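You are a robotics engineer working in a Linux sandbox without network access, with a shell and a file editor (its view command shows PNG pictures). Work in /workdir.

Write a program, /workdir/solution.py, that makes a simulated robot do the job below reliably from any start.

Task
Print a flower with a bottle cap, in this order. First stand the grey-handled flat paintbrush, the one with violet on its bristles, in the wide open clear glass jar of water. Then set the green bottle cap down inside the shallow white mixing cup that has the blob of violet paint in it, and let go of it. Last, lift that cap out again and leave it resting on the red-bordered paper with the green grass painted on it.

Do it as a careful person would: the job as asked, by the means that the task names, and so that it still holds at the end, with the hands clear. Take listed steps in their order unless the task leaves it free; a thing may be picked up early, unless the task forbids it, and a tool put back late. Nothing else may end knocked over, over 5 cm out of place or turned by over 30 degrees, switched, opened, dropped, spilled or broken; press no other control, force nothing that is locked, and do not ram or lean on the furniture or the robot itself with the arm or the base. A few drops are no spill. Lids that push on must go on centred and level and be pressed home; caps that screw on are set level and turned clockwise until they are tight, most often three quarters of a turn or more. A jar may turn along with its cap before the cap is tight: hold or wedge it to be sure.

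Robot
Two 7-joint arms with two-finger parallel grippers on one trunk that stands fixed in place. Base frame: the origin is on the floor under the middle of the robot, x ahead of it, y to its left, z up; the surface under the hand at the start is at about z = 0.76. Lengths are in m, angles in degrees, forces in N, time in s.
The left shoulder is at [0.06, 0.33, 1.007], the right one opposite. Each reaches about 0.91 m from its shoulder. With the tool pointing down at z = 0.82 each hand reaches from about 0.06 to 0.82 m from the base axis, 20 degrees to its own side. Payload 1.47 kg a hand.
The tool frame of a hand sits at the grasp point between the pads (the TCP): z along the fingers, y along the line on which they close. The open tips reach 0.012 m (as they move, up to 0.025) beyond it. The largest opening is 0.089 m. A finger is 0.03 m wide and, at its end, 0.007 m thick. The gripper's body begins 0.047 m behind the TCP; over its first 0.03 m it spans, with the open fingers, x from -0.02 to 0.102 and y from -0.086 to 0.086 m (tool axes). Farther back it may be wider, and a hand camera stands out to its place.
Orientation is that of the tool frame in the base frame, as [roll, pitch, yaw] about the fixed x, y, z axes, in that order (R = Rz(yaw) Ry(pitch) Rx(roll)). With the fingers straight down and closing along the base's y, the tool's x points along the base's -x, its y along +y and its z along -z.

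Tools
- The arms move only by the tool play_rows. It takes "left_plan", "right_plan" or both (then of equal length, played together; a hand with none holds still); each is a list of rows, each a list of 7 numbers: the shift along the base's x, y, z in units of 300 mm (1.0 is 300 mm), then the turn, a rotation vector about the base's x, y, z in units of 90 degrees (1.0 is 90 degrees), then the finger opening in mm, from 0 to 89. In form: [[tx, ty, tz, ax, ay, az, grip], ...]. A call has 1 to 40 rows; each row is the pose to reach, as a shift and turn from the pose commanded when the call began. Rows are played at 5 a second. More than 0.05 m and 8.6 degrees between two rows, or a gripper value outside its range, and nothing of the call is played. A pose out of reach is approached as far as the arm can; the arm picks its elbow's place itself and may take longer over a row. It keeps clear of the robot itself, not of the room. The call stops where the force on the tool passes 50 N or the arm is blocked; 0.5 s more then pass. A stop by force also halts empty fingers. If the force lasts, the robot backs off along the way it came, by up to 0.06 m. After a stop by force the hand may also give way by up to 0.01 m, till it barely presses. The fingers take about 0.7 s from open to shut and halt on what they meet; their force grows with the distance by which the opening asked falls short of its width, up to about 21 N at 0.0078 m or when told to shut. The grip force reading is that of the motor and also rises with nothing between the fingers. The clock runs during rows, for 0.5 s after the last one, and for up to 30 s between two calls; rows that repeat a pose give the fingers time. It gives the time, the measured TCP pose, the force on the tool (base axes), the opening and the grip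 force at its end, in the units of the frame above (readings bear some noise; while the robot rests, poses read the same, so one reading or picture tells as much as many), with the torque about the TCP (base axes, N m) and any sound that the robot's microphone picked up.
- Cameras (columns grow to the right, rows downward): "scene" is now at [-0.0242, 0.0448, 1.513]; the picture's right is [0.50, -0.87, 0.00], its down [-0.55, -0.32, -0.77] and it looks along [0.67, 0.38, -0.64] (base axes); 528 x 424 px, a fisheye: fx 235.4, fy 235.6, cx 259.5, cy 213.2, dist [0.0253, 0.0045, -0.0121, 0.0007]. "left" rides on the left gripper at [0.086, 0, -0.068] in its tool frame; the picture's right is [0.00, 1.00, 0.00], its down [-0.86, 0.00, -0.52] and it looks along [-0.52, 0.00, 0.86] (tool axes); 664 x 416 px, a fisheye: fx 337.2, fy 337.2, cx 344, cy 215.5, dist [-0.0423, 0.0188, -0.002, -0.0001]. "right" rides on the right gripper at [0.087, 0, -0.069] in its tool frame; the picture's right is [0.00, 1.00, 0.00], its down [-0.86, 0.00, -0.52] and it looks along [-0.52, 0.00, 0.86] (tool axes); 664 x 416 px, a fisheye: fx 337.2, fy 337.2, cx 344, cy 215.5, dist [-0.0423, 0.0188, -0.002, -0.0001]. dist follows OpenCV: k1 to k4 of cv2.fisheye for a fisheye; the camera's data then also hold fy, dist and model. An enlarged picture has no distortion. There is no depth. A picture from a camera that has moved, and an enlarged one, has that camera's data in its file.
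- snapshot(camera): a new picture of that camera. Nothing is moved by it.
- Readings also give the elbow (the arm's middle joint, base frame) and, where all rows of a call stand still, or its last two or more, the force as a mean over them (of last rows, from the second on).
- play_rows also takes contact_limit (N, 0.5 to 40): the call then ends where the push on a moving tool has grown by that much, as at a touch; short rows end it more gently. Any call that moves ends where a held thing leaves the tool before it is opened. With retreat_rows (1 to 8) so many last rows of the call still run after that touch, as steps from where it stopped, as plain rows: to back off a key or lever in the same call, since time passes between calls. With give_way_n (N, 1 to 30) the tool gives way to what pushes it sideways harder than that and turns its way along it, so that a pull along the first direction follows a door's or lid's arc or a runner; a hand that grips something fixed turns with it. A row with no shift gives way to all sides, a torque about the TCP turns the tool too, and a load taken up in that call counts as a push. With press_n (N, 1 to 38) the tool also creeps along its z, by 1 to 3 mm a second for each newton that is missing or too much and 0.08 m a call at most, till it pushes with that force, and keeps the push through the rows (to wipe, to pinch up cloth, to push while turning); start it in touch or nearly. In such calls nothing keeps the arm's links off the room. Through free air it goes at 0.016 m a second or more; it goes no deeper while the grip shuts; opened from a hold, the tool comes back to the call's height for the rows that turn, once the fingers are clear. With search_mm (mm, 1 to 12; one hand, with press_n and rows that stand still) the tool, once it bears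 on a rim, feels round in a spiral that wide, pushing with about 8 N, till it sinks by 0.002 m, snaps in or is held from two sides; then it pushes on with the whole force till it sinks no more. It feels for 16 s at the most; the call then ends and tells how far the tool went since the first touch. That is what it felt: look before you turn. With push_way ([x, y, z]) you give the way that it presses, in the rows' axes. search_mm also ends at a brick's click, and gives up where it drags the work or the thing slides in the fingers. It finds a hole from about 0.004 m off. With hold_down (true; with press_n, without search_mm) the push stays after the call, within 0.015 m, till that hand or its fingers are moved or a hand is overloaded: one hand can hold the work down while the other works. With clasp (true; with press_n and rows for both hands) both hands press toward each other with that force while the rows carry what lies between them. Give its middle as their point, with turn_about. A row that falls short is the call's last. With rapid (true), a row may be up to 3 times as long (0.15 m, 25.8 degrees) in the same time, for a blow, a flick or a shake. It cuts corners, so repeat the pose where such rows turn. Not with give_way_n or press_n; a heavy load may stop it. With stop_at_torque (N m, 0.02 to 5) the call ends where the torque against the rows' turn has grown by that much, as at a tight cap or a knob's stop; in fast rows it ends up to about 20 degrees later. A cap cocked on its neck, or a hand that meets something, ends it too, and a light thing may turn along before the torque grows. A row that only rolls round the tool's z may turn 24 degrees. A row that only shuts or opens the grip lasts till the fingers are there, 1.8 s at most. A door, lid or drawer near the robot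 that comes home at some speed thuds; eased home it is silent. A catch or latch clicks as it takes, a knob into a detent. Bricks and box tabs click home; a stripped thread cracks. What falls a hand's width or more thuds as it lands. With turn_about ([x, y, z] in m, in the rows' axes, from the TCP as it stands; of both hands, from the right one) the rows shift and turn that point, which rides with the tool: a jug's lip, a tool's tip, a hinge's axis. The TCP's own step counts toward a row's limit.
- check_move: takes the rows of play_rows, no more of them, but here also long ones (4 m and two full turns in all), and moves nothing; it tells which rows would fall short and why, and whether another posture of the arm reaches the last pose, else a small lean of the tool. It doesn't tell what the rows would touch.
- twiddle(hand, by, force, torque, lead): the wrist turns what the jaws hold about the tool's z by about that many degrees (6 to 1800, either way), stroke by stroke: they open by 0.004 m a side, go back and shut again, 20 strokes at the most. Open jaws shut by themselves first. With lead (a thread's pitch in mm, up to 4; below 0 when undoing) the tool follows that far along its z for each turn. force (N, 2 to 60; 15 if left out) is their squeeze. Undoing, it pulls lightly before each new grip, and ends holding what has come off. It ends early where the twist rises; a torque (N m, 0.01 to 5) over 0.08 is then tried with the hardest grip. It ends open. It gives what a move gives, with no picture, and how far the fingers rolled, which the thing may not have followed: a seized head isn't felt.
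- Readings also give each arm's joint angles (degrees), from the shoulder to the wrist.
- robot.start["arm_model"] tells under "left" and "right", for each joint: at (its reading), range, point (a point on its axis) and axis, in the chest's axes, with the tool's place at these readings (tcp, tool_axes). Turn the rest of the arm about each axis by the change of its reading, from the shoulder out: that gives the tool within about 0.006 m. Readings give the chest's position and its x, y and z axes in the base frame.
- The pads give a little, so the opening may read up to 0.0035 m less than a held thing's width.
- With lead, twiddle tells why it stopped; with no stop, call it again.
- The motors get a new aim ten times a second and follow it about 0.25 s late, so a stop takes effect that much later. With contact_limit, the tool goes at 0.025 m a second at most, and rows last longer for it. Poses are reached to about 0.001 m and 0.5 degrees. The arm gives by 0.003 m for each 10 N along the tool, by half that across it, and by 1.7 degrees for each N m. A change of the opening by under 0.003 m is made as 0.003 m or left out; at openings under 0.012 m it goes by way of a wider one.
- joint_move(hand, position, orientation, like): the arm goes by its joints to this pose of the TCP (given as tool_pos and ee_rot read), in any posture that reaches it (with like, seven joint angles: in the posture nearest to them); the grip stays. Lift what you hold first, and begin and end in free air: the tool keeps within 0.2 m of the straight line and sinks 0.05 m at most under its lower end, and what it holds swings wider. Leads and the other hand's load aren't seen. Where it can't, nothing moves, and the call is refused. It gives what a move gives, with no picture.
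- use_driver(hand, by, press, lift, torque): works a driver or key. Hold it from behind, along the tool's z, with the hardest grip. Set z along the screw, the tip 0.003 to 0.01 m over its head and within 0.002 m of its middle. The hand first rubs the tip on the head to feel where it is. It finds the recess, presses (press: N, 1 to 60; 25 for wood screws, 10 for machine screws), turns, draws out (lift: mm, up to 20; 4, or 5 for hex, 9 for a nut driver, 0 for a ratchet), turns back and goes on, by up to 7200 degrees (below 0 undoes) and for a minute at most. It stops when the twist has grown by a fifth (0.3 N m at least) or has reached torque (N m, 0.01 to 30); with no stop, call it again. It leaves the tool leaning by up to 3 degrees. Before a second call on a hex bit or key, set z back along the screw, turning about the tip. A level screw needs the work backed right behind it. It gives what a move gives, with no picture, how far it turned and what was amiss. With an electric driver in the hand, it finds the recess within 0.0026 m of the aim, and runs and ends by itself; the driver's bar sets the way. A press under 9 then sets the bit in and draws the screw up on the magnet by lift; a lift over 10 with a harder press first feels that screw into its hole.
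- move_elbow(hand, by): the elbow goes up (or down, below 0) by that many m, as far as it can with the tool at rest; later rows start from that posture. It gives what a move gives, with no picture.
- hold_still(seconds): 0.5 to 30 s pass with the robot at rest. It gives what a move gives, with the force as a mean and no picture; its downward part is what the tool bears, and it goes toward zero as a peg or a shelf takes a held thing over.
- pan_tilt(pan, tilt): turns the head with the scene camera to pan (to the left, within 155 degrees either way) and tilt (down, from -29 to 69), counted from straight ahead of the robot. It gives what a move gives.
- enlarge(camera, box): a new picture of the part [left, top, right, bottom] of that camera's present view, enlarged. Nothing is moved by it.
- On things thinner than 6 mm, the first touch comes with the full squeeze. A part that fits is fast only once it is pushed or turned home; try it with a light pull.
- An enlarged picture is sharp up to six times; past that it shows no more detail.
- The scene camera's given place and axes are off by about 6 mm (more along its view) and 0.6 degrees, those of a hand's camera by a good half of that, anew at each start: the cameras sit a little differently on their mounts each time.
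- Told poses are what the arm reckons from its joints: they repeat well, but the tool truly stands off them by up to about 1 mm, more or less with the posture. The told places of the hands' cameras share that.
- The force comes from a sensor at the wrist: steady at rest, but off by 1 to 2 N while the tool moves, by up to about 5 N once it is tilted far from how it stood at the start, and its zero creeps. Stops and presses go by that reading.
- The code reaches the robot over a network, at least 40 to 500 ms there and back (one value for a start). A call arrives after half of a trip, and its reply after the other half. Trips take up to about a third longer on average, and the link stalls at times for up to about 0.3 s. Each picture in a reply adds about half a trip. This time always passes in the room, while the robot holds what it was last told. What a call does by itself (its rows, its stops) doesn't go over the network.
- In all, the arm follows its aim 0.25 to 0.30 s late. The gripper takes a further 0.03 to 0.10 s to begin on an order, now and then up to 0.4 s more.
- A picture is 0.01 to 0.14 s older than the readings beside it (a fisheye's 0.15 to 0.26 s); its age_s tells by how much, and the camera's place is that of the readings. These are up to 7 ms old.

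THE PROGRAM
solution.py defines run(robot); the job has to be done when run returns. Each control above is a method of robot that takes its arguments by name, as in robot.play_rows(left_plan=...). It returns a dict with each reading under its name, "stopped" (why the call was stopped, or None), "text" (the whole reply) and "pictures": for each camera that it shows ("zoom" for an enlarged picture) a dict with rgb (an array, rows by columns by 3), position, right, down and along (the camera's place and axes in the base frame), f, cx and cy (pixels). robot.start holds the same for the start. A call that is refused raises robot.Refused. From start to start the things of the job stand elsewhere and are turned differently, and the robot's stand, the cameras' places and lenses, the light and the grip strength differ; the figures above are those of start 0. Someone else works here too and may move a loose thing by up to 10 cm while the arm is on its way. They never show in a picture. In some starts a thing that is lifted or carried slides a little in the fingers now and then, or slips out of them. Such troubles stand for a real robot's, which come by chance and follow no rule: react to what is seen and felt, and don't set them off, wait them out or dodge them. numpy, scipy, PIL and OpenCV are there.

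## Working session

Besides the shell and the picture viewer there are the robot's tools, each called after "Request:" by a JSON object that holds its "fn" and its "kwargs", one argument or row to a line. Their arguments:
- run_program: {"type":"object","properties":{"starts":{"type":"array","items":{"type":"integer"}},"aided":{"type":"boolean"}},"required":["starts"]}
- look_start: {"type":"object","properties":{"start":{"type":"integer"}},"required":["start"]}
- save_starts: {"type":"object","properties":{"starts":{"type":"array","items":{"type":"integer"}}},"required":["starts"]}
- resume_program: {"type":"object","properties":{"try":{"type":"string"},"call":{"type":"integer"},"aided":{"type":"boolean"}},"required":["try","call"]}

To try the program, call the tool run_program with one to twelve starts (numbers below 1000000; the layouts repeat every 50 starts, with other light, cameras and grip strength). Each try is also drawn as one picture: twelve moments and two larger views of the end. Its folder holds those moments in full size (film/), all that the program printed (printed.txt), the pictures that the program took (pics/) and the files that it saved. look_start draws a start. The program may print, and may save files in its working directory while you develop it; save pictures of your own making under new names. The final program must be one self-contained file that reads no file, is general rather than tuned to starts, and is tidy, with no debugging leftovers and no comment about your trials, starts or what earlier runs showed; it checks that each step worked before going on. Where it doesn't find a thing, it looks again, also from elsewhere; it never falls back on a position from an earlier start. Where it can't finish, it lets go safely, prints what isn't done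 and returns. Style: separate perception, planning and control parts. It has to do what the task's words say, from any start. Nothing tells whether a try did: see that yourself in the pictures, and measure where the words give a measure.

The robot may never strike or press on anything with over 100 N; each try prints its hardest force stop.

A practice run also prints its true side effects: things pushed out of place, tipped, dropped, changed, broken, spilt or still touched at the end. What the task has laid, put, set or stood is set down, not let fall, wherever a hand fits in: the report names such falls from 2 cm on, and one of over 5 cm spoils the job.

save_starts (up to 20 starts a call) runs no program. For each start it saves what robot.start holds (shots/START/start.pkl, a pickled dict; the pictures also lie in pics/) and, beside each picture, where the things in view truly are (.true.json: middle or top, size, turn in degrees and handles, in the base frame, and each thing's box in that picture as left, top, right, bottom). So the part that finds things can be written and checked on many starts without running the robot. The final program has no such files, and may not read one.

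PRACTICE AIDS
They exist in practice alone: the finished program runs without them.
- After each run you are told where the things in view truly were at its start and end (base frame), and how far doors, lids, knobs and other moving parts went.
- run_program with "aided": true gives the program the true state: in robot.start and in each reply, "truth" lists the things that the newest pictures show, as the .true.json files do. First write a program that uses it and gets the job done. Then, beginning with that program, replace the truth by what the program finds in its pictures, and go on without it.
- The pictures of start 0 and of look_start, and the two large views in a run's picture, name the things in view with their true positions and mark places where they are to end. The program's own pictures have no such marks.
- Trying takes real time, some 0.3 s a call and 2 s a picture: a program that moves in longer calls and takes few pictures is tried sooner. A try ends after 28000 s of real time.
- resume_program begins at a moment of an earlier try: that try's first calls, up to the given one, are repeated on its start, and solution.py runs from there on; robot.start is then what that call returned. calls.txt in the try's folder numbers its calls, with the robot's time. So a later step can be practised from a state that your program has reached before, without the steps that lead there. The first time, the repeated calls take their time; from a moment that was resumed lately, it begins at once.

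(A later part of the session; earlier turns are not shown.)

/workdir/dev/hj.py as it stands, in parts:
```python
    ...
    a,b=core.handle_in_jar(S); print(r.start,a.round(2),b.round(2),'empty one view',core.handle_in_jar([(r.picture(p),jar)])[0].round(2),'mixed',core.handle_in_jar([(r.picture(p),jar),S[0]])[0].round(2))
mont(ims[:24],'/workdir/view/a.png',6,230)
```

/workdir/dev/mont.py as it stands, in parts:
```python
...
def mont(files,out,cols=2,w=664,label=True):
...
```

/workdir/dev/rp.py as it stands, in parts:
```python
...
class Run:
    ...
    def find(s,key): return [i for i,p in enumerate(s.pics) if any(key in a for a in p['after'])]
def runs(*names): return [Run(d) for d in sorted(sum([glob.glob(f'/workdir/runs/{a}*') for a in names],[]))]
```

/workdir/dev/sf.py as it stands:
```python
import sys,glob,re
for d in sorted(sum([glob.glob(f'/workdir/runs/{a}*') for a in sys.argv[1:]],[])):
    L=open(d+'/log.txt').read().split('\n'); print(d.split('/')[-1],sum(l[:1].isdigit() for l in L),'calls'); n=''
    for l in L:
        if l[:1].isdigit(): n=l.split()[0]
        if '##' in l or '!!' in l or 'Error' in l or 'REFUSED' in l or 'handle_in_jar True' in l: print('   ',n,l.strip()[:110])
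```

Request:
{"fn": "run_program", "kwargs": {
  "starts": [100,101,102,104,105,106,107,108],
  "aided": true
}}

```text
start 100: the program ran to its end; ended at 226 s after 151 calls; force stops 0; side effects: cup was pushed out of place; picture: runs/014_start100/film.png
truly, at the start (base frame, m): wide flat paintbrush middle [0.563, -0.021, 0.794], turned 66.0 degrees; water jar middle [0.804, -0.168, 0.804], turned 31.0 degrees; bottle cap middle [0.449, 0.388, 0.766], turned -7.0 degrees; mixing cup middle [0.583, 0.013, 0.775], turned -90.0 degrees; grass painting middle [0.611, 0.099, 0.76], its own corners [[0.537, 0.203, 0.76], [0.54, -0.008, 0.76], [0.688, -0.005, 0.76], [0.687, 0.205, 0.76]], 100% lying open
truly, at the end (base frame, m): wide flat paintbrush middle [0.819, -0.18, 0.845], turned 138.0 degrees; water jar middle [0.804, -0.168, 0.804], turned 31.0 degrees; bottle cap middle [0.639, 0.155, 0.767], turned -33.0 degrees; mixing cup middle [0.604, 0.017, 0.775], turned -55.0 degrees; grass painting middle [0.611, 0.1, 0.76], its own corners [[0.537, 0.203, 0.76], [0.541, -0.008, 0.76], [0.688, -0.004, 0.76], [0.687, 0.205, 0.76]], 100% lying open; sponge middle [0.58, -0.46, 0.776]; blank drawing sheet middle [0.595, 0.485, 0.76], its own corners [[0.514, 0.584, 0.76], [0.529, 0.375, 0.76], [0.676, 0.385, 0.76], [0.662, 0.595, 0.76]], 100% lying open; fine liner brush middle [0.62, -0.34, 0.77], turned 0.0 degrees; round paintbrush middle [0.622, -0.3, 0.771], turned 0.0 degrees; paint jar lid middle [0.64, 0.315, 0.765], turned -70.0 degrees; pen drawer middle [0.454, 0.48, 0.656], slid to 0.0 (shut 0.0, open 0.32)
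truly, parts that move: pen drawer slides from 0 (shut) to 320 (open) mm: 0 at the start, 0 to 0 on the way, 0 at the end; spare paint drawer slides from 0 (shut) to 320 (open) mm: 0 at the start, 0 to 0 on the way, 0 at the end
Setback: the brush has slipped out of the fingers.
Setback: the brush is not where it was.
Setback: the brush is not where it was.
Done: stand the brush in the water jar
Done: set the cap down in the mixing cup
Done: leave the cap on the grass paper

start 101: the program ran to its end; ended at 149 s after 102 calls; force stops 0; side effects: cup was pushed out of place; brush flat was dropped, not set down; picture: runs/014_start101/film.png
truly, at the start (base frame, m): wide flat paintbrush middle [0.513, -0.021, 0.794], turned 66.0 degrees; water jar middle [0.757, -0.345, 0.804], turned -149.0 degrees; bottle cap middle [0.391, 0.46, 0.766], turned -170.0 degrees; mixing cup middle [0.533, 0.013, 0.775], turned -90.0 degrees; grass painting middle [0.561, 0.099, 0.76], its own corners [[0.487, 0.203, 0.76], [0.49, -0.008, 0.76], [0.638, -0.005, 0.76], [0.637, 0.205, 0.76]], 100% lying open; paint jar lid middle [0.59, 0.315, 0.765], turned -70.0 degrees; violet paint jar middle [0.555, 0.083, 0.779], turned -98.0 degrees; paint jar lid middle [0.665, 0.285, 0.794], turned -80.0 degrees; white paint jar middle [0.665, 0.285, 0.779], turned -80.0 degrees; spare mixing cup middle [0.56, -0.205, 0.775], turned -50.0 degrees; blank drawing sheet middle [0.545, 0.485, 0.76], its own corners [[0.464, 0.584, 0.76], [0.479, 0.375, 0.76], [0.626, 0.385, 0.76], [0.612, 0.595, 0.76]], 100% lying open
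truly, at the end (base frame, m): wide flat paintbrush middle [0.614, -0.213, 0.775], turned 93.0 degrees; water jar middle [0.757, -0.345, 0.804], turned -149.0 degrees; bottle cap middle [0.391, 0.46, 0.766], turned -170.0 degrees; mixing cup middle [0.532, 0.013, 0.775], turned -90.0 degrees; grass painting middle [0.561, 0.099, 0.76], its own corners [[0.487, 0.203, 0.76], [0.49, -0.008, 0.76], [0.638, -0.005, 0.76], [0.637, 0.205, 0.76]], 100% lying open; sponge middle [0.53, -0.46, 0.776]; blank drawing sheet middle [0.545, 0.485, 0.76], its own corners [[0.464, 0.584, 0.76], [0.479, 0.375, 0.76], [0.626, 0.385, 0.76], [0.612, 0.595, 0.76]], 100% lying open; fine liner brush middle [0.57, -0.34, 0.77], turned 0.0 degrees; round paintbrush middle [0.57, -0.304, 0.77], turned -2.0 degrees; paint jar lid middle [0.59, 0.315, 0.765], turned -70.0 degrees; spare mixing cup middle [0.545, -0.201, 0.775], turned -7.0 degrees; brush rest middle [0.625, -0.32, 0.77], turned -90.0 degrees; paint jar lid middle [0.665, 0.285, 0.794], turned -80.0 degrees
Setback: the brush has slipped out of the fingers.
Setback: the brush is not where it was.
Setback: the brush is not where it was.
Setback: the brush is not where it was.
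Setback: the brush is not where it was.
Not done: stand the brush in the water jar
Not done: set the cap down in the mixing cup
Not done: leave the cap on the grass paper

start 102: the program ran to its end; ended at 173 s after 107 calls; force stops 0; side effects: brush flat was dropped, not set down; picture: runs/014_start102/film.png
truly, at the start (base frame, m): wide flat paintbrush middle [0.563, -0.071, 0.794], turned 65.0 degrees; water jar middle [0.758, -0.116, 0.804], turned -14.0 degrees; bottle cap middle [0.564, 0.176, 0.766], turned -163.0 degrees; mixing cup middle [0.581, -0.037, 0.776], turned -90.0 degrees; grass painting middle [0.611, 0.049, 0.76], its own corners [[0.537, 0.153, 0.76], [0.54, -0.058, 0.76], [0.688, -0.055, 0.76], [0.687, 0.155, 0.76]], 100% lying open; paint jar lid middle [0.64, 0.265, 0.765], turned -70.0 degrees; violet paint jar middle [0.605, 0.033, 0.779], turned -98.0 degrees; paint jar lid middle [0.715, 0.235, 0.794], turned -80.0 degrees; blank drawing sheet middle [0.595, 0.435, 0.76], its own corners [[0.514, 0.534, 0.76], [0.529, 0.325, 0.76], [0.676, 0.335, 0.76], [0.662, 0.545, 0.76]], 100% lying open; white paint jar middle [0.715, 0.235, 0.779], turned -80.0 degrees; spare mixing cup middle [0.61, -0.255, 0.775], turned -50.0 degrees
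truly, at the end (base frame, m): wide flat paintbrush middle [0.749, -0.19, 0.764], turned 114.0 degrees; water jar middle [0.758, -0.116, 0.804], turned -14.0 degrees; bottle cap middle [0.564, 0.176, 0.766], turned -163.0 degrees; mixing cup middle [0.581, -0.037, 0.775], turned -90.0 degrees; grass painting middle [0.611, 0.049, 0.76], its own corners [[0.537, 0.153, 0.76], [0.54, -0.058, 0.76], [0.688, -0.055, 0.76], [0.687, 0.155, 0.76]], 100% lying open; sponge middle [0.58, -0.51, 0.776]; blank drawing sheet middle [0.595, 0.435, 0.76], its own corners [[0.514, 0.534, 0.76], [0.529, 0.325, 0.76], [0.676, 0.335, 0.76], [0.662, 0.545, 0.76]], 100% lying open; fine liner brush middle [0.62, -0.39, 0.77], turned 0.0 degrees; round paintbrush middle [0.622, -0.35, 0.771], turned 0.0 degrees; spare mixing cup middle [0.61, -0.255, 0.775], turned -50.0 degrees; spare paint drawer middle [0.453, -0.33, 0.656], slid to 0.0 (shut 0.0, open 0.32); brush rest middle [0.675, -0.37, 0.77], turned -90.0 degrees
truly, parts that move: spare paint drawer slides from 0 (shut) to 320 (open) mm: 0 at the start, 0 to 0 on the way, 0 at the end
Setback: the brush has slipped out of the fingers.
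Setback: the right hand fell short of its aim.
Setback: the right hand fell short of its aim.
Setback: the right hand fell short of its aim.
Setback: the brush is not where it was.
Not done: stand the brush in the water jar
Not done: set the cap down in the mixing cup
Not done: leave the cap on the grass paper

start 104: the program ran to its end; ended at 129 s after 88 calls; force stops 0; side effects: none; picture: runs/014_start104/film.png
truly, at the start (base frame, m): wide flat paintbrush middle [0.563, -0.121, 0.794], turned 66.0 degrees; water jar middle [0.801, -0.203, 0.804], turned -61.0 degrees; bottle cap middle [0.491, 0.154, 0.766], turned -91.0 degrees; mixing cup middle [0.583, -0.087, 0.775], turned -90.0 degrees; grass painting middle [0.611, -0.001, 0.76], its own corners [[0.537, 0.103, 0.76], [0.54, -0.108, 0.76], [0.688, -0.105, 0.76], [0.687, 0.105, 0.76]], 100% lying open; spare mixing cup middle [0.61, -0.305, 0.775], turned -50.0 degrees; round paintbrush middle [0.622, -0.4, 0.771], turned 0.0 degrees; fine liner brush middle [0.62, -0.44, 0.77], turned 0.0 degrees; brush rest middle [0.675, -0.42, 0.77], turned -90.0 degrees; violet paint jar middle [0.605, -0.017, 0.779], turned -98.0 degrees
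truly, at the end (base frame, m): water jar middle [0.801, -0.203, 0.804], turned -61.0 degrees; bottle cap middle [0.639, 0.058, 0.767], turned -94.0 degrees; mixing cup middle [0.581, -0.089, 0.775], turned -91.0 degrees; grass painting middle [0.611, -0.001, 0.76], its own corners [[0.537, 0.103, 0.76], [0.54, -0.108, 0.76], [0.688, -0.105, 0.76], [0.687, 0.105, 0.76]], 100% lying open; blank drawing sheet middle [0.595, 0.385, 0.76], its own corners [[0.514, 0.484, 0.76], [0.529, 0.275, 0.76], [0.676, 0.285, 0.76], [0.662, 0.495, 0.76]], 100% lying open; sponge middle [0.58, -0.56, 0.776]; fine liner brush middle [0.62, -0.44, 0.77], turned 0.0 degrees; round paintbrush middle [0.622, -0.4, 0.771], turned 0.0 degrees; spare mixing cup middle [0.61, -0.305, 0.775], turned -50.0 degrees; postcard-size canvas board middle [0.565, 0.625, 0.762], turned -95.0 degrees; pen drawer middle [0.454, 0.38, 0.656], slid to 0.0 (shut 0.0, open 0.32); spare paint drawer middle [0.453, -0.38, 0.656], slid to 0.0 (shut 0.0, open 0.32); brush rest middle [0.675, -0.42, 0.77], turned -90.0 degrees
truly, parts that move: pen drawer slides from 0 (shut) to 320 (open) mm: 0 at the start, 0 to 0 on the way, 0 at the end; spare paint drawer slides from 0 (shut) to 320 (open) mm: 0 at the start, 0 to 0 on the way, 0 at the end
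Setback: the jar is not where it was.
Done: stand the brush in the water jar
Done: set the cap down in the mixing cup
Done: leave the cap on the grass paper

start 105: the program ran to its end; ended at 157 s after 88 calls; force stops 0; side effects: none; picture: runs/014_start105/film.png
truly, at the start (base frame, m): wide flat paintbrush middle [0.513, -0.121, 0.794], turned 66.0 degrees; water jar middle [0.772, -0.29, 0.804], turned 98.0 degrees; bottle cap middle [0.331, 0.269, 0.766], turned 141.0 degrees; mixing cup middle [0.533, -0.087, 0.775], turned -90.0 degrees; grass painting middle [0.561, -0.001, 0.76], its own corners [[0.487, 0.103, 0.76], [0.49, -0.108, 0.76], [0.638, -0.105, 0.76], [0.637, 0.105, 0.76]], 100% lying open; spare mixing cup middle [0.56, -0.305, 0.775], turned -50.0 degrees; round paintbrush middle [0.572, -0.4, 0.771], turned 0.0 degrees; fine liner brush middle [0.57, -0.44, 0.77], turned 0.0 degrees; violet paint jar middle [0.555, -0.017, 0.779], turned -98.0 degrees; brush rest middle [0.625, -0.42, 0.77], turned -90.0 degrees
truly, at the end (base frame, m): water jar middle [0.772, -0.29, 0.804], turned 98.0 degrees; bottle cap middle [0.582, 0.057, 0.767], turned 126.0 degrees; mixing cup middle [0.532, -0.09, 0.775], turned -89.0 degrees; grass painting middle [0.561, -0.001, 0.76], its own corners [[0.487, 0.103, 0.76], [0.49, -0.108, 0.76], [0.638, -0.105, 0.76], [0.637, 0.105, 0.76]], 100% lying open; blank drawing sheet middle [0.545, 0.385, 0.76], its own corners [[0.464, 0.484, 0.76], [0.479, 0.275, 0.76], [0.626, 0.285, 0.76], [0.612, 0.495, 0.76]], 100% lying open; fine liner brush middle [0.57, -0.44, 0.77], turned 0.0 degrees; sponge middle [0.53, -0.56, 0.776]; round paintbrush middle [0.572, -0.4, 0.771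], turned 0.0 degrees; spare mixing cup middle [0.56, -0.305, 0.775], turned -50.0 degrees; brush rest middle [0.625, -0.42, 0.77], turned -90.0 degrees; postcard-size canvas board middle [0.515, 0.625, 0.762], turned -95.0 degrees; paint jar lid middle [0.59, 0.215, 0.765], turned -70.0 degrees; pen cap middle [0.625, 0.593, 0.766], turned 5.0 degrees
truly, parts that move: desk fan vanes turns from 0 (shut) to 180 (open) degrees: 0 at the start, 0 to 0 on the way, 0 at the end
Done: stand the brush in the water jar
Done: set the cap down in the mixing cup
Done: leave the cap on the grass paper

start 106: the program ran to its end; ended at 155 s after 96 calls; force stops 0; side effects: none; picture: runs/014_start106/film.png
truly, at the start (base frame, m): wide flat paintbrush middle [0.513, -0.021, 0.794], turned 66.0 degrees; water jar middle [0.757, -0.285, 0.804], turned 151.0 degrees; bottle cap middle [0.438, 0.517, 0.766], turned 155.0 degrees; mixing cup middle [0.533, 0.013, 0.775], turned -90.0 degrees; grass painting middle [0.561, 0.099, 0.76], its own corners [[0.487, 0.203, 0.76], [0.49, -0.008, 0.76], [0.638, -0.005, 0.76], [0.637, 0.205, 0.76]], 100% lying open; spare mixing cup middle [0.56, -0.205, 0.775], turned -50.0 degrees; violet paint jar middle [0.555, 0.083, 0.779], turned -98.0 degrees; round paintbrush middle [0.572, -0.3, 0.771], turned 0.0 degrees; fine liner brush middle [0.57, -0.34, 0.77], turned 0.0 degrees; paint jar lid middle [0.59, 0.315, 0.765], turned -70.0 degrees; paint jar lid middle [0.665, 0.285, 0.794], turned -80.0 degrees
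truly, at the end (base frame, m): water jar middle [0.757, -0.285, 0.804], turned 151.0 degrees; bottle cap middle [0.588, 0.156, 0.767], turned 129.0 degrees; mixing cup middle [0.532, 0.012, 0.775], turned -90.0 degrees; grass painting middle [0.561, 0.1, 0.76], its own corners [[0.487, 0.203, 0.76], [0.49, -0.008, 0.76], [0.638, -0.004, 0.76], [0.637, 0.205, 0.76]], 100% lying open; sponge middle [0.53, -0.46, 0.776]; blank drawing sheet middle [0.545, 0.485, 0.76], its own corners [[0.464, 0.584, 0.76], [0.479, 0.375, 0.76], [0.626, 0.385, 0.76], [0.612, 0.595, 0.76]], 100% lying open; fine liner brush middle [0.57, -0.34, 0.77], turned 0.0 degrees; round paintbrush middle [0.572, -0.3, 0.771], turned 0.0 degrees; paint jar lid middle [0.59, 0.315, 0.765], turned -70.0 degrees; brush rest middle [0.625, -0.32, 0.77], turned -90.0 degrees; spare mixing cup middle [0.56, -0.205, 0.775], turned -50.0 degrees; paint jar lid middle [0.665, 0.285, 0.794], turned -80.0 degrees
truly, parts that move: desk fan vanes turns from 0 (shut) to 180 (open) degrees: 0 at the start, 0 to 0 on the way, 0 at the end; desk fan speed dial turns from 0 (shut) to 120 (open) degrees: 0 at the start, 0 to 0 on the way, 0 at the end
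Done: stand the brush in the water jar
Done: set the cap down in the mixing cup
Done: leave the cap on the grass paper

start 107: the program ran to its end; ended at 241 s after 144 calls; force stops 0; side effects: none; picture: runs/014_start107/film.png
truly, at the start (base frame, m): wide flat paintbrush middle [0.563, -0.021, 0.794], turned 66.0 degrees; water jar middle [0.814, -0.345, 0.804], turned -95.0 degrees; bottle cap middle [0.479, 0.101, 0.766], turned 120.0 degrees; mixing cup middle [0.583, 0.013, 0.775], turned -90.0 degrees; grass painting middle [0.611, 0.099, 0.76], its own corners [[0.537, 0.203, 0.76], [0.54, -0.008, 0.76], [0.688, -0.005, 0.76], [0.687, 0.205, 0.76]], 100% lying open; violet paint jar middle [0.605, 0.083, 0.779], turned -98.0 degrees; paint jar lid middle [0.64, 0.315, 0.765], turned -70.0 degrees; paint jar lid middle [0.715, 0.285, 0.794], turned -80.0 degrees; white paint jar middle [0.715, 0.285, 0.779], turned -80.0 degrees
truly, at the end (base frame, m): wide flat paintbrush middle [0.815, -0.343, 0.858], turned 122.0 degrees; water jar middle [0.814, -0.345, 0.804], turned -95.0 degrees; bottle cap middle [0.638, 0.157, 0.767], turned 136.0 degrees; mixing cup middle [0.583, 0.013, 0.775], turned -90.0 degrees; grass painting middle [0.611, 0.099, 0.76], its own corners [[0.538, 0.203, 0.76], [0.54, -0.008, 0.76], [0.688, -0.005, 0.76], [0.687, 0.205, 0.76]], 100% lying open; sponge middle [0.58, -0.46, 0.776]; blank drawing sheet middle [0.595, 0.485, 0.76], its own corners [[0.514, 0.584, 0.76], [0.529, 0.375, 0.76], [0.676, 0.385, 0.76], [0.662, 0.595, 0.76]], 100% lying open; fine liner brush middle [0.62, -0.34, 0.77], turned 0.0 degrees; round paintbrush middle [0.622, -0.3, 0.771], turned 0.0 degrees;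 paint jar lid middle [0.64, 0.315, 0.765], turned -70.0 degrees
truly, parts that move: spare paint drawer slides from 0 (shut) to 320 (open) mm: 0 at the start, 0 to 0 on the way, 0 at the end
Setback: the jar is not round the brush.
Setback: the brush is not seen in the jar.
Done: stand the brush in the water jar
Done: set the cap down in the mixing cup
Done: leave the cap on the grass paper

start 108: the program ran to its end; ended at 269 s after 196 calls; force stops 1, the hardest at 50 N; side effects: none; picture: runs/014_start108/film.png
truly, at the start (base frame, m): wide flat paintbrush middle [0.563, -0.021, 0.794], turned 66.0 degrees; water jar middle [0.804, -0.154, 0.804], turned -151.0 degrees; bottle cap middle [0.429, 0.117, 0.766], turned 29.0 degrees; mixing cup middle [0.583, 0.013, 0.775], turned -90.0 degrees; grass painting middle [0.611, 0.1, 0.76], its own corners [[0.537, 0.203, 0.76], [0.54, -0.008, 0.76], [0.688, -0.004, 0.76], [0.687, 0.205, 0.76]], 100% lying open; violet paint jar middle [0.605, 0.083, 0.779], turned -98.0 degrees; paint jar lid middle [0.64, 0.315, 0.765], turned -70.0 degrees; paint jar lid middle [0.715, 0.285, 0.794], turned -80.0 degrees; spare mixing cup middle [0.61, -0.205, 0.775], turned -50.0 degrees; white paint jar middle [0.715, 0.285, 0.779], turned -80.0 degrees
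truly, at the end (base frame, m): wide flat paintbrush middle [0.568, -0.104, 0.764], turned -158.0 degrees; water jar middle [0.804, -0.154, 0.804], turned -151.0 degrees; bottle cap middle [0.429, 0.117, 0.766], turned 29.0 degrees; mixing cup middle [0.583, 0.013, 0.775], turned -90.0 degrees; grass painting middle [0.611, 0.1, 0.76], its own corners [[0.537, 0.203, 0.76], [0.54, -0.008, 0.76], [0.688, -0.004, 0.76], [0.687, 0.205, 0.76]], 100% lying open; sponge middle [0.58, -0.46, 0.776]; blank drawing sheet middle [0.595, 0.485, 0.76], its own corners [[0.514, 0.585, 0.76], [0.529, 0.375, 0.76], [0.676, 0.385, 0.76], [0.661, 0.595, 0.76]], 100% lying open; fine liner brush middle [0.621, -0.34, 0.77], turned 0.0 degrees; round paintbrush middle [0.622, -0.3, 0.771], turned 0.0 degrees; pen drawer middle [0.454, 0.48, 0.656], slid to 0.0 (shut 0.0, open 0.32); paint jar lid middle [0.64, 0.315, 0.765], turned -70.0 degrees
truly, parts that move: pen drawer slides from 0 (shut) to 320 (open) mm: 0 at the start, 0 to 0 on the way, 0 at the end; spare paint drawer slides from 0 (shut) to 320 (open) mm: 0 at the start, 0 to 0 on the way, 0 at the end
Setback: the brush has slipped out of the fingers.
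Setback: the fingers did not close on the brush.
Setback: the right hand fell short of its aim.
Setback: the brush is not where it was.
Setback: the brush is not where it was.
Not done: stand the brush in the water jar
Not done: set the cap down in the mixing cup
Not done: leave the cap on the grass paper
```

```bash
cd /workdir/dev && python3 sf.py 014 && sed -n '/## drop/,$p' ../runs/014_start108/log.txt | grep -v -e 'find_jar' -e 'enlarge' -e 'sight_brush None' -e 'handle_in' -e '\* [^w]' -e '\* water' | awk '/sight_brush|triang|!!|\*/{print; c=9; next} c-->0' | cut -c1-190 | head -75
```

```text
014_start100 151 calls
    5 ## layout 0 ('slip', 0.0)
    20 ## drop
    23 !! the brush has slipped out of the fingers
    42 !! the brush is not where it was
    60 !! the brush is not where it was
    100 > handle_in_jar True 0.3s
014_start101 102 calls
    9 ## layout 1 ('slip', 0.4)
    24 ## drop
    27 !! the brush has slipped out of the fingers
    46 !! the brush is not where it was
    64 !! the brush is not where it was
    82 !! the brush is not where it was
    100 !! the brush is not where it was
014_start102 107 calls
    5 ## layout 2 ('slip', 0.75)
    20 ## drop
    23 !! the brush has slipped out of the fingers
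    44 44 joint_move REFUSED it found no way there; nothing moved
    45 !! the right hand fell short of its aim
    65 65 joint_move REFUSED it found no way there; nothing moved
    66 !! the right hand fell short of its aim
    86 86 joint_move REFUSED it found no way there; nothing moved
    87 !! the right hand fell short of its aim
    105 !! the brush is not where it was
014_start104 88 calls
    5 ## layout 4 ('jar0', (0.0, -0.08))
    16 ## true jar
    18 !! the jar is not where it was
    41 > handle_in_jar True 0.2s
014_start105 88 calls
    5 ## layout 5 ('jar1', (-0.05, 0.08))
    18 ## true jar
    35 > handle_in_jar True 0.3s
014_start106 96 calls
    5 ## layout 6 ('jar2', (0.0, 0.07))
    21 ## true jar
    41 > handle_in_jar True 0.3s
014_start107 144 calls
    9 ## layout 7 ('jar3', (-0.06, 0.03))
    28 ## true jar
    30 !! the jar is not round the brush
    86 !! the brush is not seen in the jar
    97 > handle_in_jar True 0.4s
014_start108 196 calls
    5 ## layout 8 ('lay', 0.55, -0.1, 200, 5)
    21 ## drop
    24 !! the brush has slipped out of the fingers
    48 !! the fingers did not close on the brush
    103 103 joint_move REFUSED it found no way there; nothing moved
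    104 !! the right hand fell short of its aim
    105 105 joint_move REFUSED it found no way there; nothing moved
    150 !! the brush is not where it was
    194 !! the brush is not where it was
      * wide flat paintbrush [0.566, -0.096, 0.764] -160.0 0
23 38.0 play_ r [0.5502, -0.1008, 0.9095] [-180, 5, -160] q [-7, 16, 35, 111, -12, 51, -166] F [-0.1, 0.0, 0.4] o 0.0  
24 40.2 play_ r [0.55, -0.1007, 1.0374] [-180, 5, -160] q [-8, 10, 36, 97, -7, 70, -170] F [-0.2, 0.1, 0.0] o 0.0  
   !! the brush has slipped out of the fingers
25 42.9 joint l [0.3605, 0.4189, 1.0803] [180, 0, 30] q [-12, -32, -3, 128, -2, 84, 15] F [0.0, -0.1, 0.2] o 0.0889  
26 44.7 play_ r [0.55, -0.1006, 1.0373] [-180, 5, -160] q [-8, 10, 36, 97, -7, 70, -170] F [-0.2, 0.1, 0.2] o 0.0889  
27 47.4 joint r [0.6825, -0.2327, 1.0961] [160, -29, 82] q [-2, 10, 4, 94, 28, 52, -87] F [-0.3, -0.1, 0.1] o 0.0889  
29 49.8 joint r [0.7158, -0.2246, 1.0284] [158, -29, 83] q [-1, 18, 6, 96, 31, 42, -92] F [-0.2, -0.1, 0.1] o 0.0889  
31 51.8 joint r [0.7141, -0.2079, 1.0328] [150, -1, 129] q [-3, 19, 11, 91, 17, 46, -132] F [0.1, -0.1, 0.2] o 0.0889  
33 54.6 joint r [0.7335, -0.2962, 0.9877] [154, -48, 99] q [-22, 32, 14, 85, 52, 61, -123] F [-0.3, -0.2, 0.2] o 0.0889  
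35 58.1 joint r [0.6986, -0.1454, 1.0324] [150, -1, 94] q [19, 16, -2, 96, -9, 38, -70] F [-0.5, -0.2, 0.2] o 0.0889  
37 60.8 joint r [0.4409, -0.1287, 1.0896] [168, -37, 68] q [33, -35, -9, 143, 16, 36, -49] F [-0.2, 0.3, 0.2] o 0.0889  
      > sight_brush [[0.6476, -0.063, 0.78], [0.4918, -0.1202, 0.78]] 0.1s
39 62.7 joint r [0.5419, -0.1764, 0.9794] [-180, -25, 20] q [26, -9, -8, 134, 0, 30, -2] F [-0.5, -0.1, 0.1] o 0.0889  
40 63.9 play_ r [0.5415, -0.1765, 0.9506] [-180, -25, 20] q [26, -6, -8, 136, 1, 25, -4] F [-0.2, -0.1, 0.2] o 0.0889  
41 snapshot right
42 65.6 play_ r [0.5169, -0.1104, 0.8799] [180, -25, 20] q [29, 2, -4, 140, -10, 13, 15] F [-0.3, -0.2, 0.2] o 0.0889  
43 snapshot right
      > sight_brush [[0.6516, -0.0678, 0.78], [0.4995, -0.125, 0.78]] 0.1s
      > sight_brush [[0.6488, -0.065, 0.78], [0.4989, -0.1207, 0.78]] 0.1s
      > triangulate_brush [[0.6539, -0.0631, 0.7654], [-0.9372, -0.3484, -0.0146]] 0.2s
44 67.8 play_ r [0.6274, -0.0741, 0.8588] [-180, 9, 20] q [24, 44, -1, 70, 1, 75, 3] F [-0.3, -0.1, -0.1] o 0.0297  
45 72.5 play_ r [0.6275, -0.073, 0.787] [-180, 9, 20] q [24, 49, 0, 74, 1, 66, 3] F [-0.3, 0.0, 0.7] o 0.0297 stopped in row 20 (right hand): the force on the tool changed by as much as was 
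46 73.5 play_ r [0.6274, -0.0729, 0.7891] [-180, 9, 20] q [24, 49, 0, 74, 1, 67, 3] F [-0.1, 0.0, 0.1] o 0.0297  
47 75.0 play_ r [0.6278, -0.0727, 0.7901] [-180, 9, 20] q [24, 48, 0, 74, 1, 67, 3] F [0.0, -0.1, 2.8] o 0.0  
      * wide flat paintbrush [0.566, -0.097, 0.765] -160.0 2
48 76.6 play_ r [0.6278, -0.073, 0.7889] [-180, 9, 20] q [24, 49, 0, 74, 1, 66, 3] F [-0.1, -0.1, 0.1] o 0.0299  
      * wide flat paintbrush [0.568, -0.104, 0.764] -158.0 90
   !! the fingers did not close on the brush
49 79.5 play_ r [0.6273, -0.0729, 0.98] [-180, 9, 20] q [24, 43, 0, 52, 1, 94, 4] F [-0.3, 0.0, 0.0] o 0.0299  
50 81.0 play_ r [0.6272, -0.073, 0.9801] [-180, 9, 20] q [24, 43, 0, 52, 1, 94, 4] F [0.0, 0.1, -0.1] o 0.0884  
51 83.5 joint r [0.6447, -0.1913, 1.0864] [180, -40, 14] q [18, -2, -4, 117, -1, 25, 0] F [-0.1, 0.0, -0.1] o 0.0884  
53 85.1 joint r [0.6792, -0.1841, 1.0168] [180, -42, 14] q [17, 8, -4, 118, 2, 12, -2] F [-0.5, 0.0, -0.2] o 0.0884  
55 88.6 joint r [0.6896, -0.2185, 1.0161] [143, -16, 105] q [-4, 11, 12, 110, 35, 28, -119] F [-0.4, -0.2, 0.2] o 0.0884  
57 90.6 joint r [0.7057, -0.2862, 0.9834] [-180, -55, 53] q [-17, 20, 11, 104, 66, 47, -105] F [-0.5, -0.1, 0.0] o 0.0884  
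59 93.6 joint r [0.6977, -0.1467, 1.033] [150, 0, 94] q [17, 16, 1, 97, -11, 38, -70] F [-0.4, -0.1, 0.1] o 0.0884  
61 96.2 joint r [0.4409, -0.1842, 1.0891] [167, -37, 61] q [26, -40, -9, 146, 14, 38, -48] F [-0.1, -0.1, 0.3] o 0.0884  
63 97.5 joint r [0.3908, -0.1173, 1.089] [168, -37, 73] q [37, -44, -9, 148, 14, 40, -48] F [-0.1, -0.1, 0.5] o 0.0884  
   !! the right hand fell short of its aim
105 joint_move REFUSED it found no way there; nothing moved
106 157.4 play_ r [0.6408, -0.1927, 1.0871] [178, -40, 14] q [7, -3, 6, 118, -2, 25, 1] F [-0.1, -0.3, 0.0] o 0.0884  
107 158.4 play_ r [0.644, -0.1925, 1.0864] [180, -40, 14] q [7, -2, 6, 118, 1, 25, -1] F [-0.5, -0.2, 0.0] o 0.0884  
109 160.2 joint r [0.6803, -0.1842, 1.0165] [-180, -42, 13] q [14, 8, -1, 118, 1, 12, -1] F [-0.3, -0.3, -0.4] o 0.0884  
111 163.7 joint r [0.6904, -0.2188, 1.0158] [143, -16, 105] q [-1, 11, 8, 110, 36, 28, -120] F [-0.2, -0.1, 0.0] o 0.0884  
113 165.7 joint r [0.7068, -0.2871, 0.9837] [-180, -55, 53] q [-14, 20, 8, 103, 67, 48, -105] F [-0.5, -0.2, 0.0] o 0.0884  
115 168.7 joint r [0.6987, -0.1481, 1.0326] [150, -1, 94] q [19, 16, -2, 97, -10, 38, -70] F [-0.4, -0.4, -0.1] o 0.0884  
117 171.4 joint r [0.4406, -0.1831, 1.0901] [168, -37, 61] q [26, -40, -9, 146, 14, 39, -48] F [0.0, -0.1, 0.4] o 0.0884  
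119 172.6 joint r [0.3906, -0.1172, 1.0893] [168, -37, 73] q [37, -44, -8, 148, 14, 40, -48] F [-0.2, -0.1, -0.1] o 0.0884  
      > sight_brush [[0.6476, -0.0698, 0.78], [0.4959, -0.1319, 0.78]] 0.1s
146 206.5 joint r [0.547, -0.1868, 0.9797] [-180, -25, 22] q [25, -8, -9, 133, 3, 30, -9] F [-0.4, -0.2, 0.0] o 0.0884  
147 207.7 play_ r [0.5484, -0.1865, 0.9504] [-180, -25, 22] q [25, -6, -9, 135, 4, 25, -10] F [-0.4, -0.2, -0.2] o 0.0884  
148 snapshot right
149 210.2 play_ r [0.5221, -0.1219, 0.8804] [180, -25, 22] q [28, 2, -4, 140, -3, 12, 5] F [-0.4, -0.6, -0.2] o 0.0884  
150 snapshot right
      > triangulate_brush None 0.0s
   !! the brush is not where it was
151 213.0 play_ r [0.5217, -0.1204, 0.9797] [180, -25, 22] q [28, -8, -4, 134, -3, 30, 5] F [-0.3, -0.4, -0.2] o 0.0884  
152 214.2 joint r [0.6443, -0.1937, 1.087] [-180, -40, 13] q [22, -2, -9, 117, 0, 25, 0] F [-0.5, -0.3, -0.4] o 0.0884  
154 216.8 joint r [0.6813, -0.184, 1.0176] [180, -42, 14] q [14, 8, 0, 118, 0, 12, 0] F [-0.3, 0.0, -0.1] o 0.0884  
156 220.5 joint r [0.6918, -0.218, 1.0165] [143, -16, 105] q [-1, 11, 9, 109, 36, 29, -120] F [-0.5, -0.1, -0.1] o 0.0884  
158 222.6 joint r [0.708, -0.2863, 0.984] [180, -55, 53] q [-15, 20, 8, 103, 67, 47, -105] F [-0.4, -0.5, -0.3] o 0.0884  
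160 226.4 joint r [0.6997, -0.1464, 1.0323] [150, 0, 94] q [19, 17, -2, 96, -10, 38, -70] F [-0.5, 0.0, -0.3] o 0.0884  
162 229.1 joint r [0.4417, -0.1897, 1.0887] [168, -37, 60] q [26, -40, -10, 146, 13, 38, -48] F [-0.5, -0.2, -0.2] o 0.0884  
164 230.4 joint r [0.3908, -0.1172, 1.089] [168, -37, 73] q [37, -44, -8, 148, 14, 40, -48] F [-0.2, -0.5, 0.0] o 0.0884  
166 232.7 joint r [0.3522, -0.2929, 1.0892] [168, -37, 49] q [12, -69, -12, 158, 5, 55, -42] F [-0.4, 0.2, -0.1] o 0.0884  
      > sight_brush [[0.6444, -0.0639, 0.78], [0.4916, -0.1263, 0.78]] 0.1s
190 260.9 joint r [0.5437, -0.1812, 0.9798] [-180, -25, 22] q [25, -9, -8, 134, 2, 30, -7] F [-0.3, 0.3, -0.2] o 0.0884  
191 262.1 play_ r [0.5429, -0.1797, 0.9502] [-180, -25, 22] q [25, -6, -8, 136, 3, 25, -8] F [-0.6, 0.0, -0.1] o 0.0884  
192 snapshot right
193 263.8 play_ r [0.5173, -0.1156, 0.8798] [180, -25, 22] q [28, 2, -3, 141, -4, 12, 6] F [-0.5, -0.2, -0.3] o 0.0884  
194 snapshot right
      > triangulate_brush None 0.0s
   !! the brush is not where it was
195 266.0 play_ r [0.5173, -0.1161, 0.9805] [180, -25, 22] q [28, -9, -2, 134, -3, 30, 5] F [-0.4, -0.1, -0.4] o 0.0884  
196 268.6 joint r [0.3607, -0.4192, 1.0804] [180, 0, -30] q [-12, -32, -3, 128, -2, 85, 15] F [-0.3, 0.0, -0.3] o 0.0884  
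```

```bash
cd /workdir/dev && grep -E '^(99|10[0-7]) ' ../runs/014_start108/log.txt | cut -c1-330; echo; grep -E '^(3[7-9]|4[0-7]) |triang' ../runs/014_start102/log.txt | cut -c1-260; for s in 100 101 102; do echo $s; sed -n '/## drop/,$p' ../runs/014_start$s/log.txt | grep -e sight_brush -e triang -e '\* wide' | head -14; done; cat > v1.py <<'E'
from rp import *; from mont import mont
ims=[]
for r in runs('014_start100','014_start101','014_start102','014_start108'):
    idx=r.find('triangulate_brush None')
    for i in idx[:1]:
        for p in r.pics[i-1:i+1]: ims.append(cv2.imread(p['file']))
mont(ims,'/workdir/view/a.png',2,664)
E
python3 v1.py
```

```text
99 140.4 joint r [0.5991, 0.2118, 1.0766] [146, -17, 89] q [50, 36, -2, 63, -20, 49, -26] F [-0.4, -0.4, 0.1] o 0.0884  
100 enlarge right
101 142.7 joint r [0.6751, -0.392, 1.1063] [159, -19, 37] q [-3, 6, -2, 97, -5, 49, -36] F [-0.4, -0.2, 0.2] o 0.0884  
102 enlarge right
103 joint_move REFUSED it found no way there; nothing moved
104 150.6 play_ r [0.4082, 0.3761, 1.1183] [164, -35, 74] q [55, 46, 29, 43, -39, 60, 9] F [-0.9, -4.8, -0.8] o 0.0884 stopped in row 35 (left hand): the force on the tool passed its limit at 50 N (the readings are from after the 
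105 joint_move REFUSED it found no way there; nothing moved
106 157.4 play_ r [0.6408, -0.1927, 1.0871] [178, -40, 14] q [7, -3, 6, 118, -2, 25, 1] F [-0.1, -0.3, 0.0] o 0.0884  
107 158.4 play_ r [0.644, -0.1925, 1.0864] [180, -40, 14] q [7, -2, 6, 118, 1, 25, -1] F [-0.5, -0.2, 0.0] o 0.0884  

      > triangulate_brush [[0.5224, -0.1566, 0.7954], [0.4338, 0.9007, 0.0225]] 0.2s
37 enlarge right
38 69.2 joint r [0.6461, -0.155, 0.9796] [180, -45, -66] q [52, 33, -27, 83, -32, 74, 105] F [0.2, -0.4, -0.1] o 0.0887  
39 70.5 play_ r [0.6455, -0.1569, 0.9499] [-180, -45, -66] q [51, 34, -27, 86, -32, 70, 107] F [0.0, -0.5, -0.4] o 0.0887  
40 snapshot right
41 72.8 play_ r [0.7106, -0.1266, 0.8804] [-180, -45, -66] q [44, 55, -24, 62, -26, 72, 105] F [-0.1, -0.2, 0.1] o 0.0887  
42 snapshot right
      > triangulate_brush [[0.7851, -0.2747, 0.7694], [-0.4017, 0.9155, -0.0233]] 0.2s
43 75.4 play_ r [0.7099, -0.1264, 0.9807] [-180, -45, -66] q [44, 51, -25, 53, -26, 82, 97] F [0.1, -0.3, -0.2] o 0.0296  
44 joint_move REFUSED it found no way there; nothing moved
45 77.9 play_ r [0.7549, -0.2162, 0.9794] [-180, -16, -66] q [18, 60, -14, 25, -3, 92, 77] F [-0.1, -0.2, -0.4] o 0.0296  
46 79.8 play_ r [0.7549, -0.2163, 0.9789] [180, -16, -66] q [18, 60, -14, 25, -3, 92, 77] F [-0.1, -0.2, -0.4] o 0.0887  
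47 82.1 joint r [0.6371, -0.0932, 1.1058] [-159, -19, -80] q [36, 17, -7, 80, -23, 70, 112] F [0.1, -0.4, -0.6] o 0.0887  
      > triangulate_brush [[0.7863, -0.2759, 0.7662], [-0.4049, 0.9144, 0.006]] 0.2s
      > triangulate_brush [[0.7877, -0.277, 0.7621], [-0.4076, 0.913, 0.0186]] 0.2s
      > triangulate_brush None 0.1s
100
      * wide flat paintbrush [0.509, -0.025, 0.764] 88.0 90
      > sight_brush [[0.5015, -0.117, 0.78], [0.5081, 0.0478, 0.78]] 0.1s
      > sight_brush None 0.0s
      > sight_brush [[0.5038, -0.1161, 0.78], [0.5106, 0.0447, 0.78]] 0.1s
      > triangulate_brush None 0.1s
      > sight_brush [[0.499, -0.1181, 0.78], [0.5056, 0.0477, 0.78]] 0.1s
      > sight_brush None 0.0s
      > sight_brush [[0.5039, -0.1166, 0.78], [0.51, 0.0438, 0.78]] 0.1s
      > triangulate_brush None 0.1s
      > sight_brush [[0.4994, -0.1179, 0.78], [0.5061, 0.0464, 0.78]] 0.1s
      > sight_brush [[0.5076, -0.1168, 0.78], [0.5136, 0.0451, 0.78]] 0.1s
      > sight_brush [[0.5039, -0.1162, 0.78], [0.5099, 0.0442, 0.78]] 0.1s
      > triangulate_brush [[0.5041, -0.1174, 0.7644], [0.0378, 0.9993, 0.0011]] 0.2s
      * wide flat paintbrush [0.508, -0.025, 0.814] 87.0 90
101
      * wide flat paintbrush [0.614, -0.213, 0.775] 93.0 90
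      > sight_brush [[0.6244, -0.3035, 0.78], [0.6025, -0.1339, 0.78]] 0.1s
      > sight_brush None 0.0s
      > sight_brush [[0.6188, -0.3146, 0.78], [0.6103, -0.1408, 0.78]] 0.1s
      > triangulate_brush None 0.1s
      > sight_brush [[0.6189, -0.2839, 0.78], [0.6045, -0.1391, 0.78]] 0.1s
      > sight_brush None 0.0s
      > sight_brush [[0.6182, -0.3124, 0.78], [0.6109, -0.1411, 0.78]] 0.1s
      > triangulate_brush None 0.1s
      > sight_brush [[0.6187, -0.2847, 0.78], [0.6039, -0.1395, 0.78]] 0.1s
      > sight_brush None 0.0s
      > sight_brush [[0.6177, -0.2979, 0.78], [0.6101, -0.1416, 0.78]] 0.1s
      > triangulate_brush None 0.1s
      > sight_brush [[0.6191, -0.284, 0.78], [0.6048, -0.1382, 0.78]] 0.1s
102
      * wide flat paintbrush [0.749, -0.19, 0.764] 114.0 90
      > sight_brush [[0.7721, -0.2682, 0.78], [0.7067, -0.1206, 0.78]] 0.1s
      > sight_brush [[0.7799, -0.2701, 0.78], [0.7146, -0.124, 0.78]] 0.1s
      > sight_brush [[0.781, -0.2666, 0.78], [0.7169, -0.1211, 0.78]] 0.1s
      > triangulate_brush [[0.7851, -0.2747, 0.7694], [-0.4017, 0.9155, -0.0233]] 0.2s
      > sight_brush [[0.7813, -0.2739, 0.78], [0.7143, -0.1237, 0.78]] 0.1s
      > sight_brush [[0.7799, -0.2704, 0.78], [0.7152, -0.1235, 0.78]] 0.1s
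      > sight_brush [[0.7819, -0.2668, 0.78], [0.7177, -0.1219, 0.78]] 0.1s
      > triangulate_brush [[0.7863, -0.2759, 0.7662], [-0.4049, 0.9144, 0.006]] 0.2s
      > sight_brush [[0.7813, -0.2742, 0.78], [0.7149, -0.1248, 0.78]] 0.1s
      > sight_brush [[0.7799, -0.2705, 0.78], [0.715, -0.1232, 0.78]] 0.1s
      > sight_brush [[0.7831, -0.2675, 0.78], [0.7179, -0.1214, 0.78]] 0.1s
      > triangulate_brush [[0.7877, -0.277, 0.7621], [-0.4076, 0.913, 0.0186]] 0.2s
      > sight_brush [[0.7812, -0.275, 0.78], [0.7147, -0.1257, 0.78]] 0.1s
```

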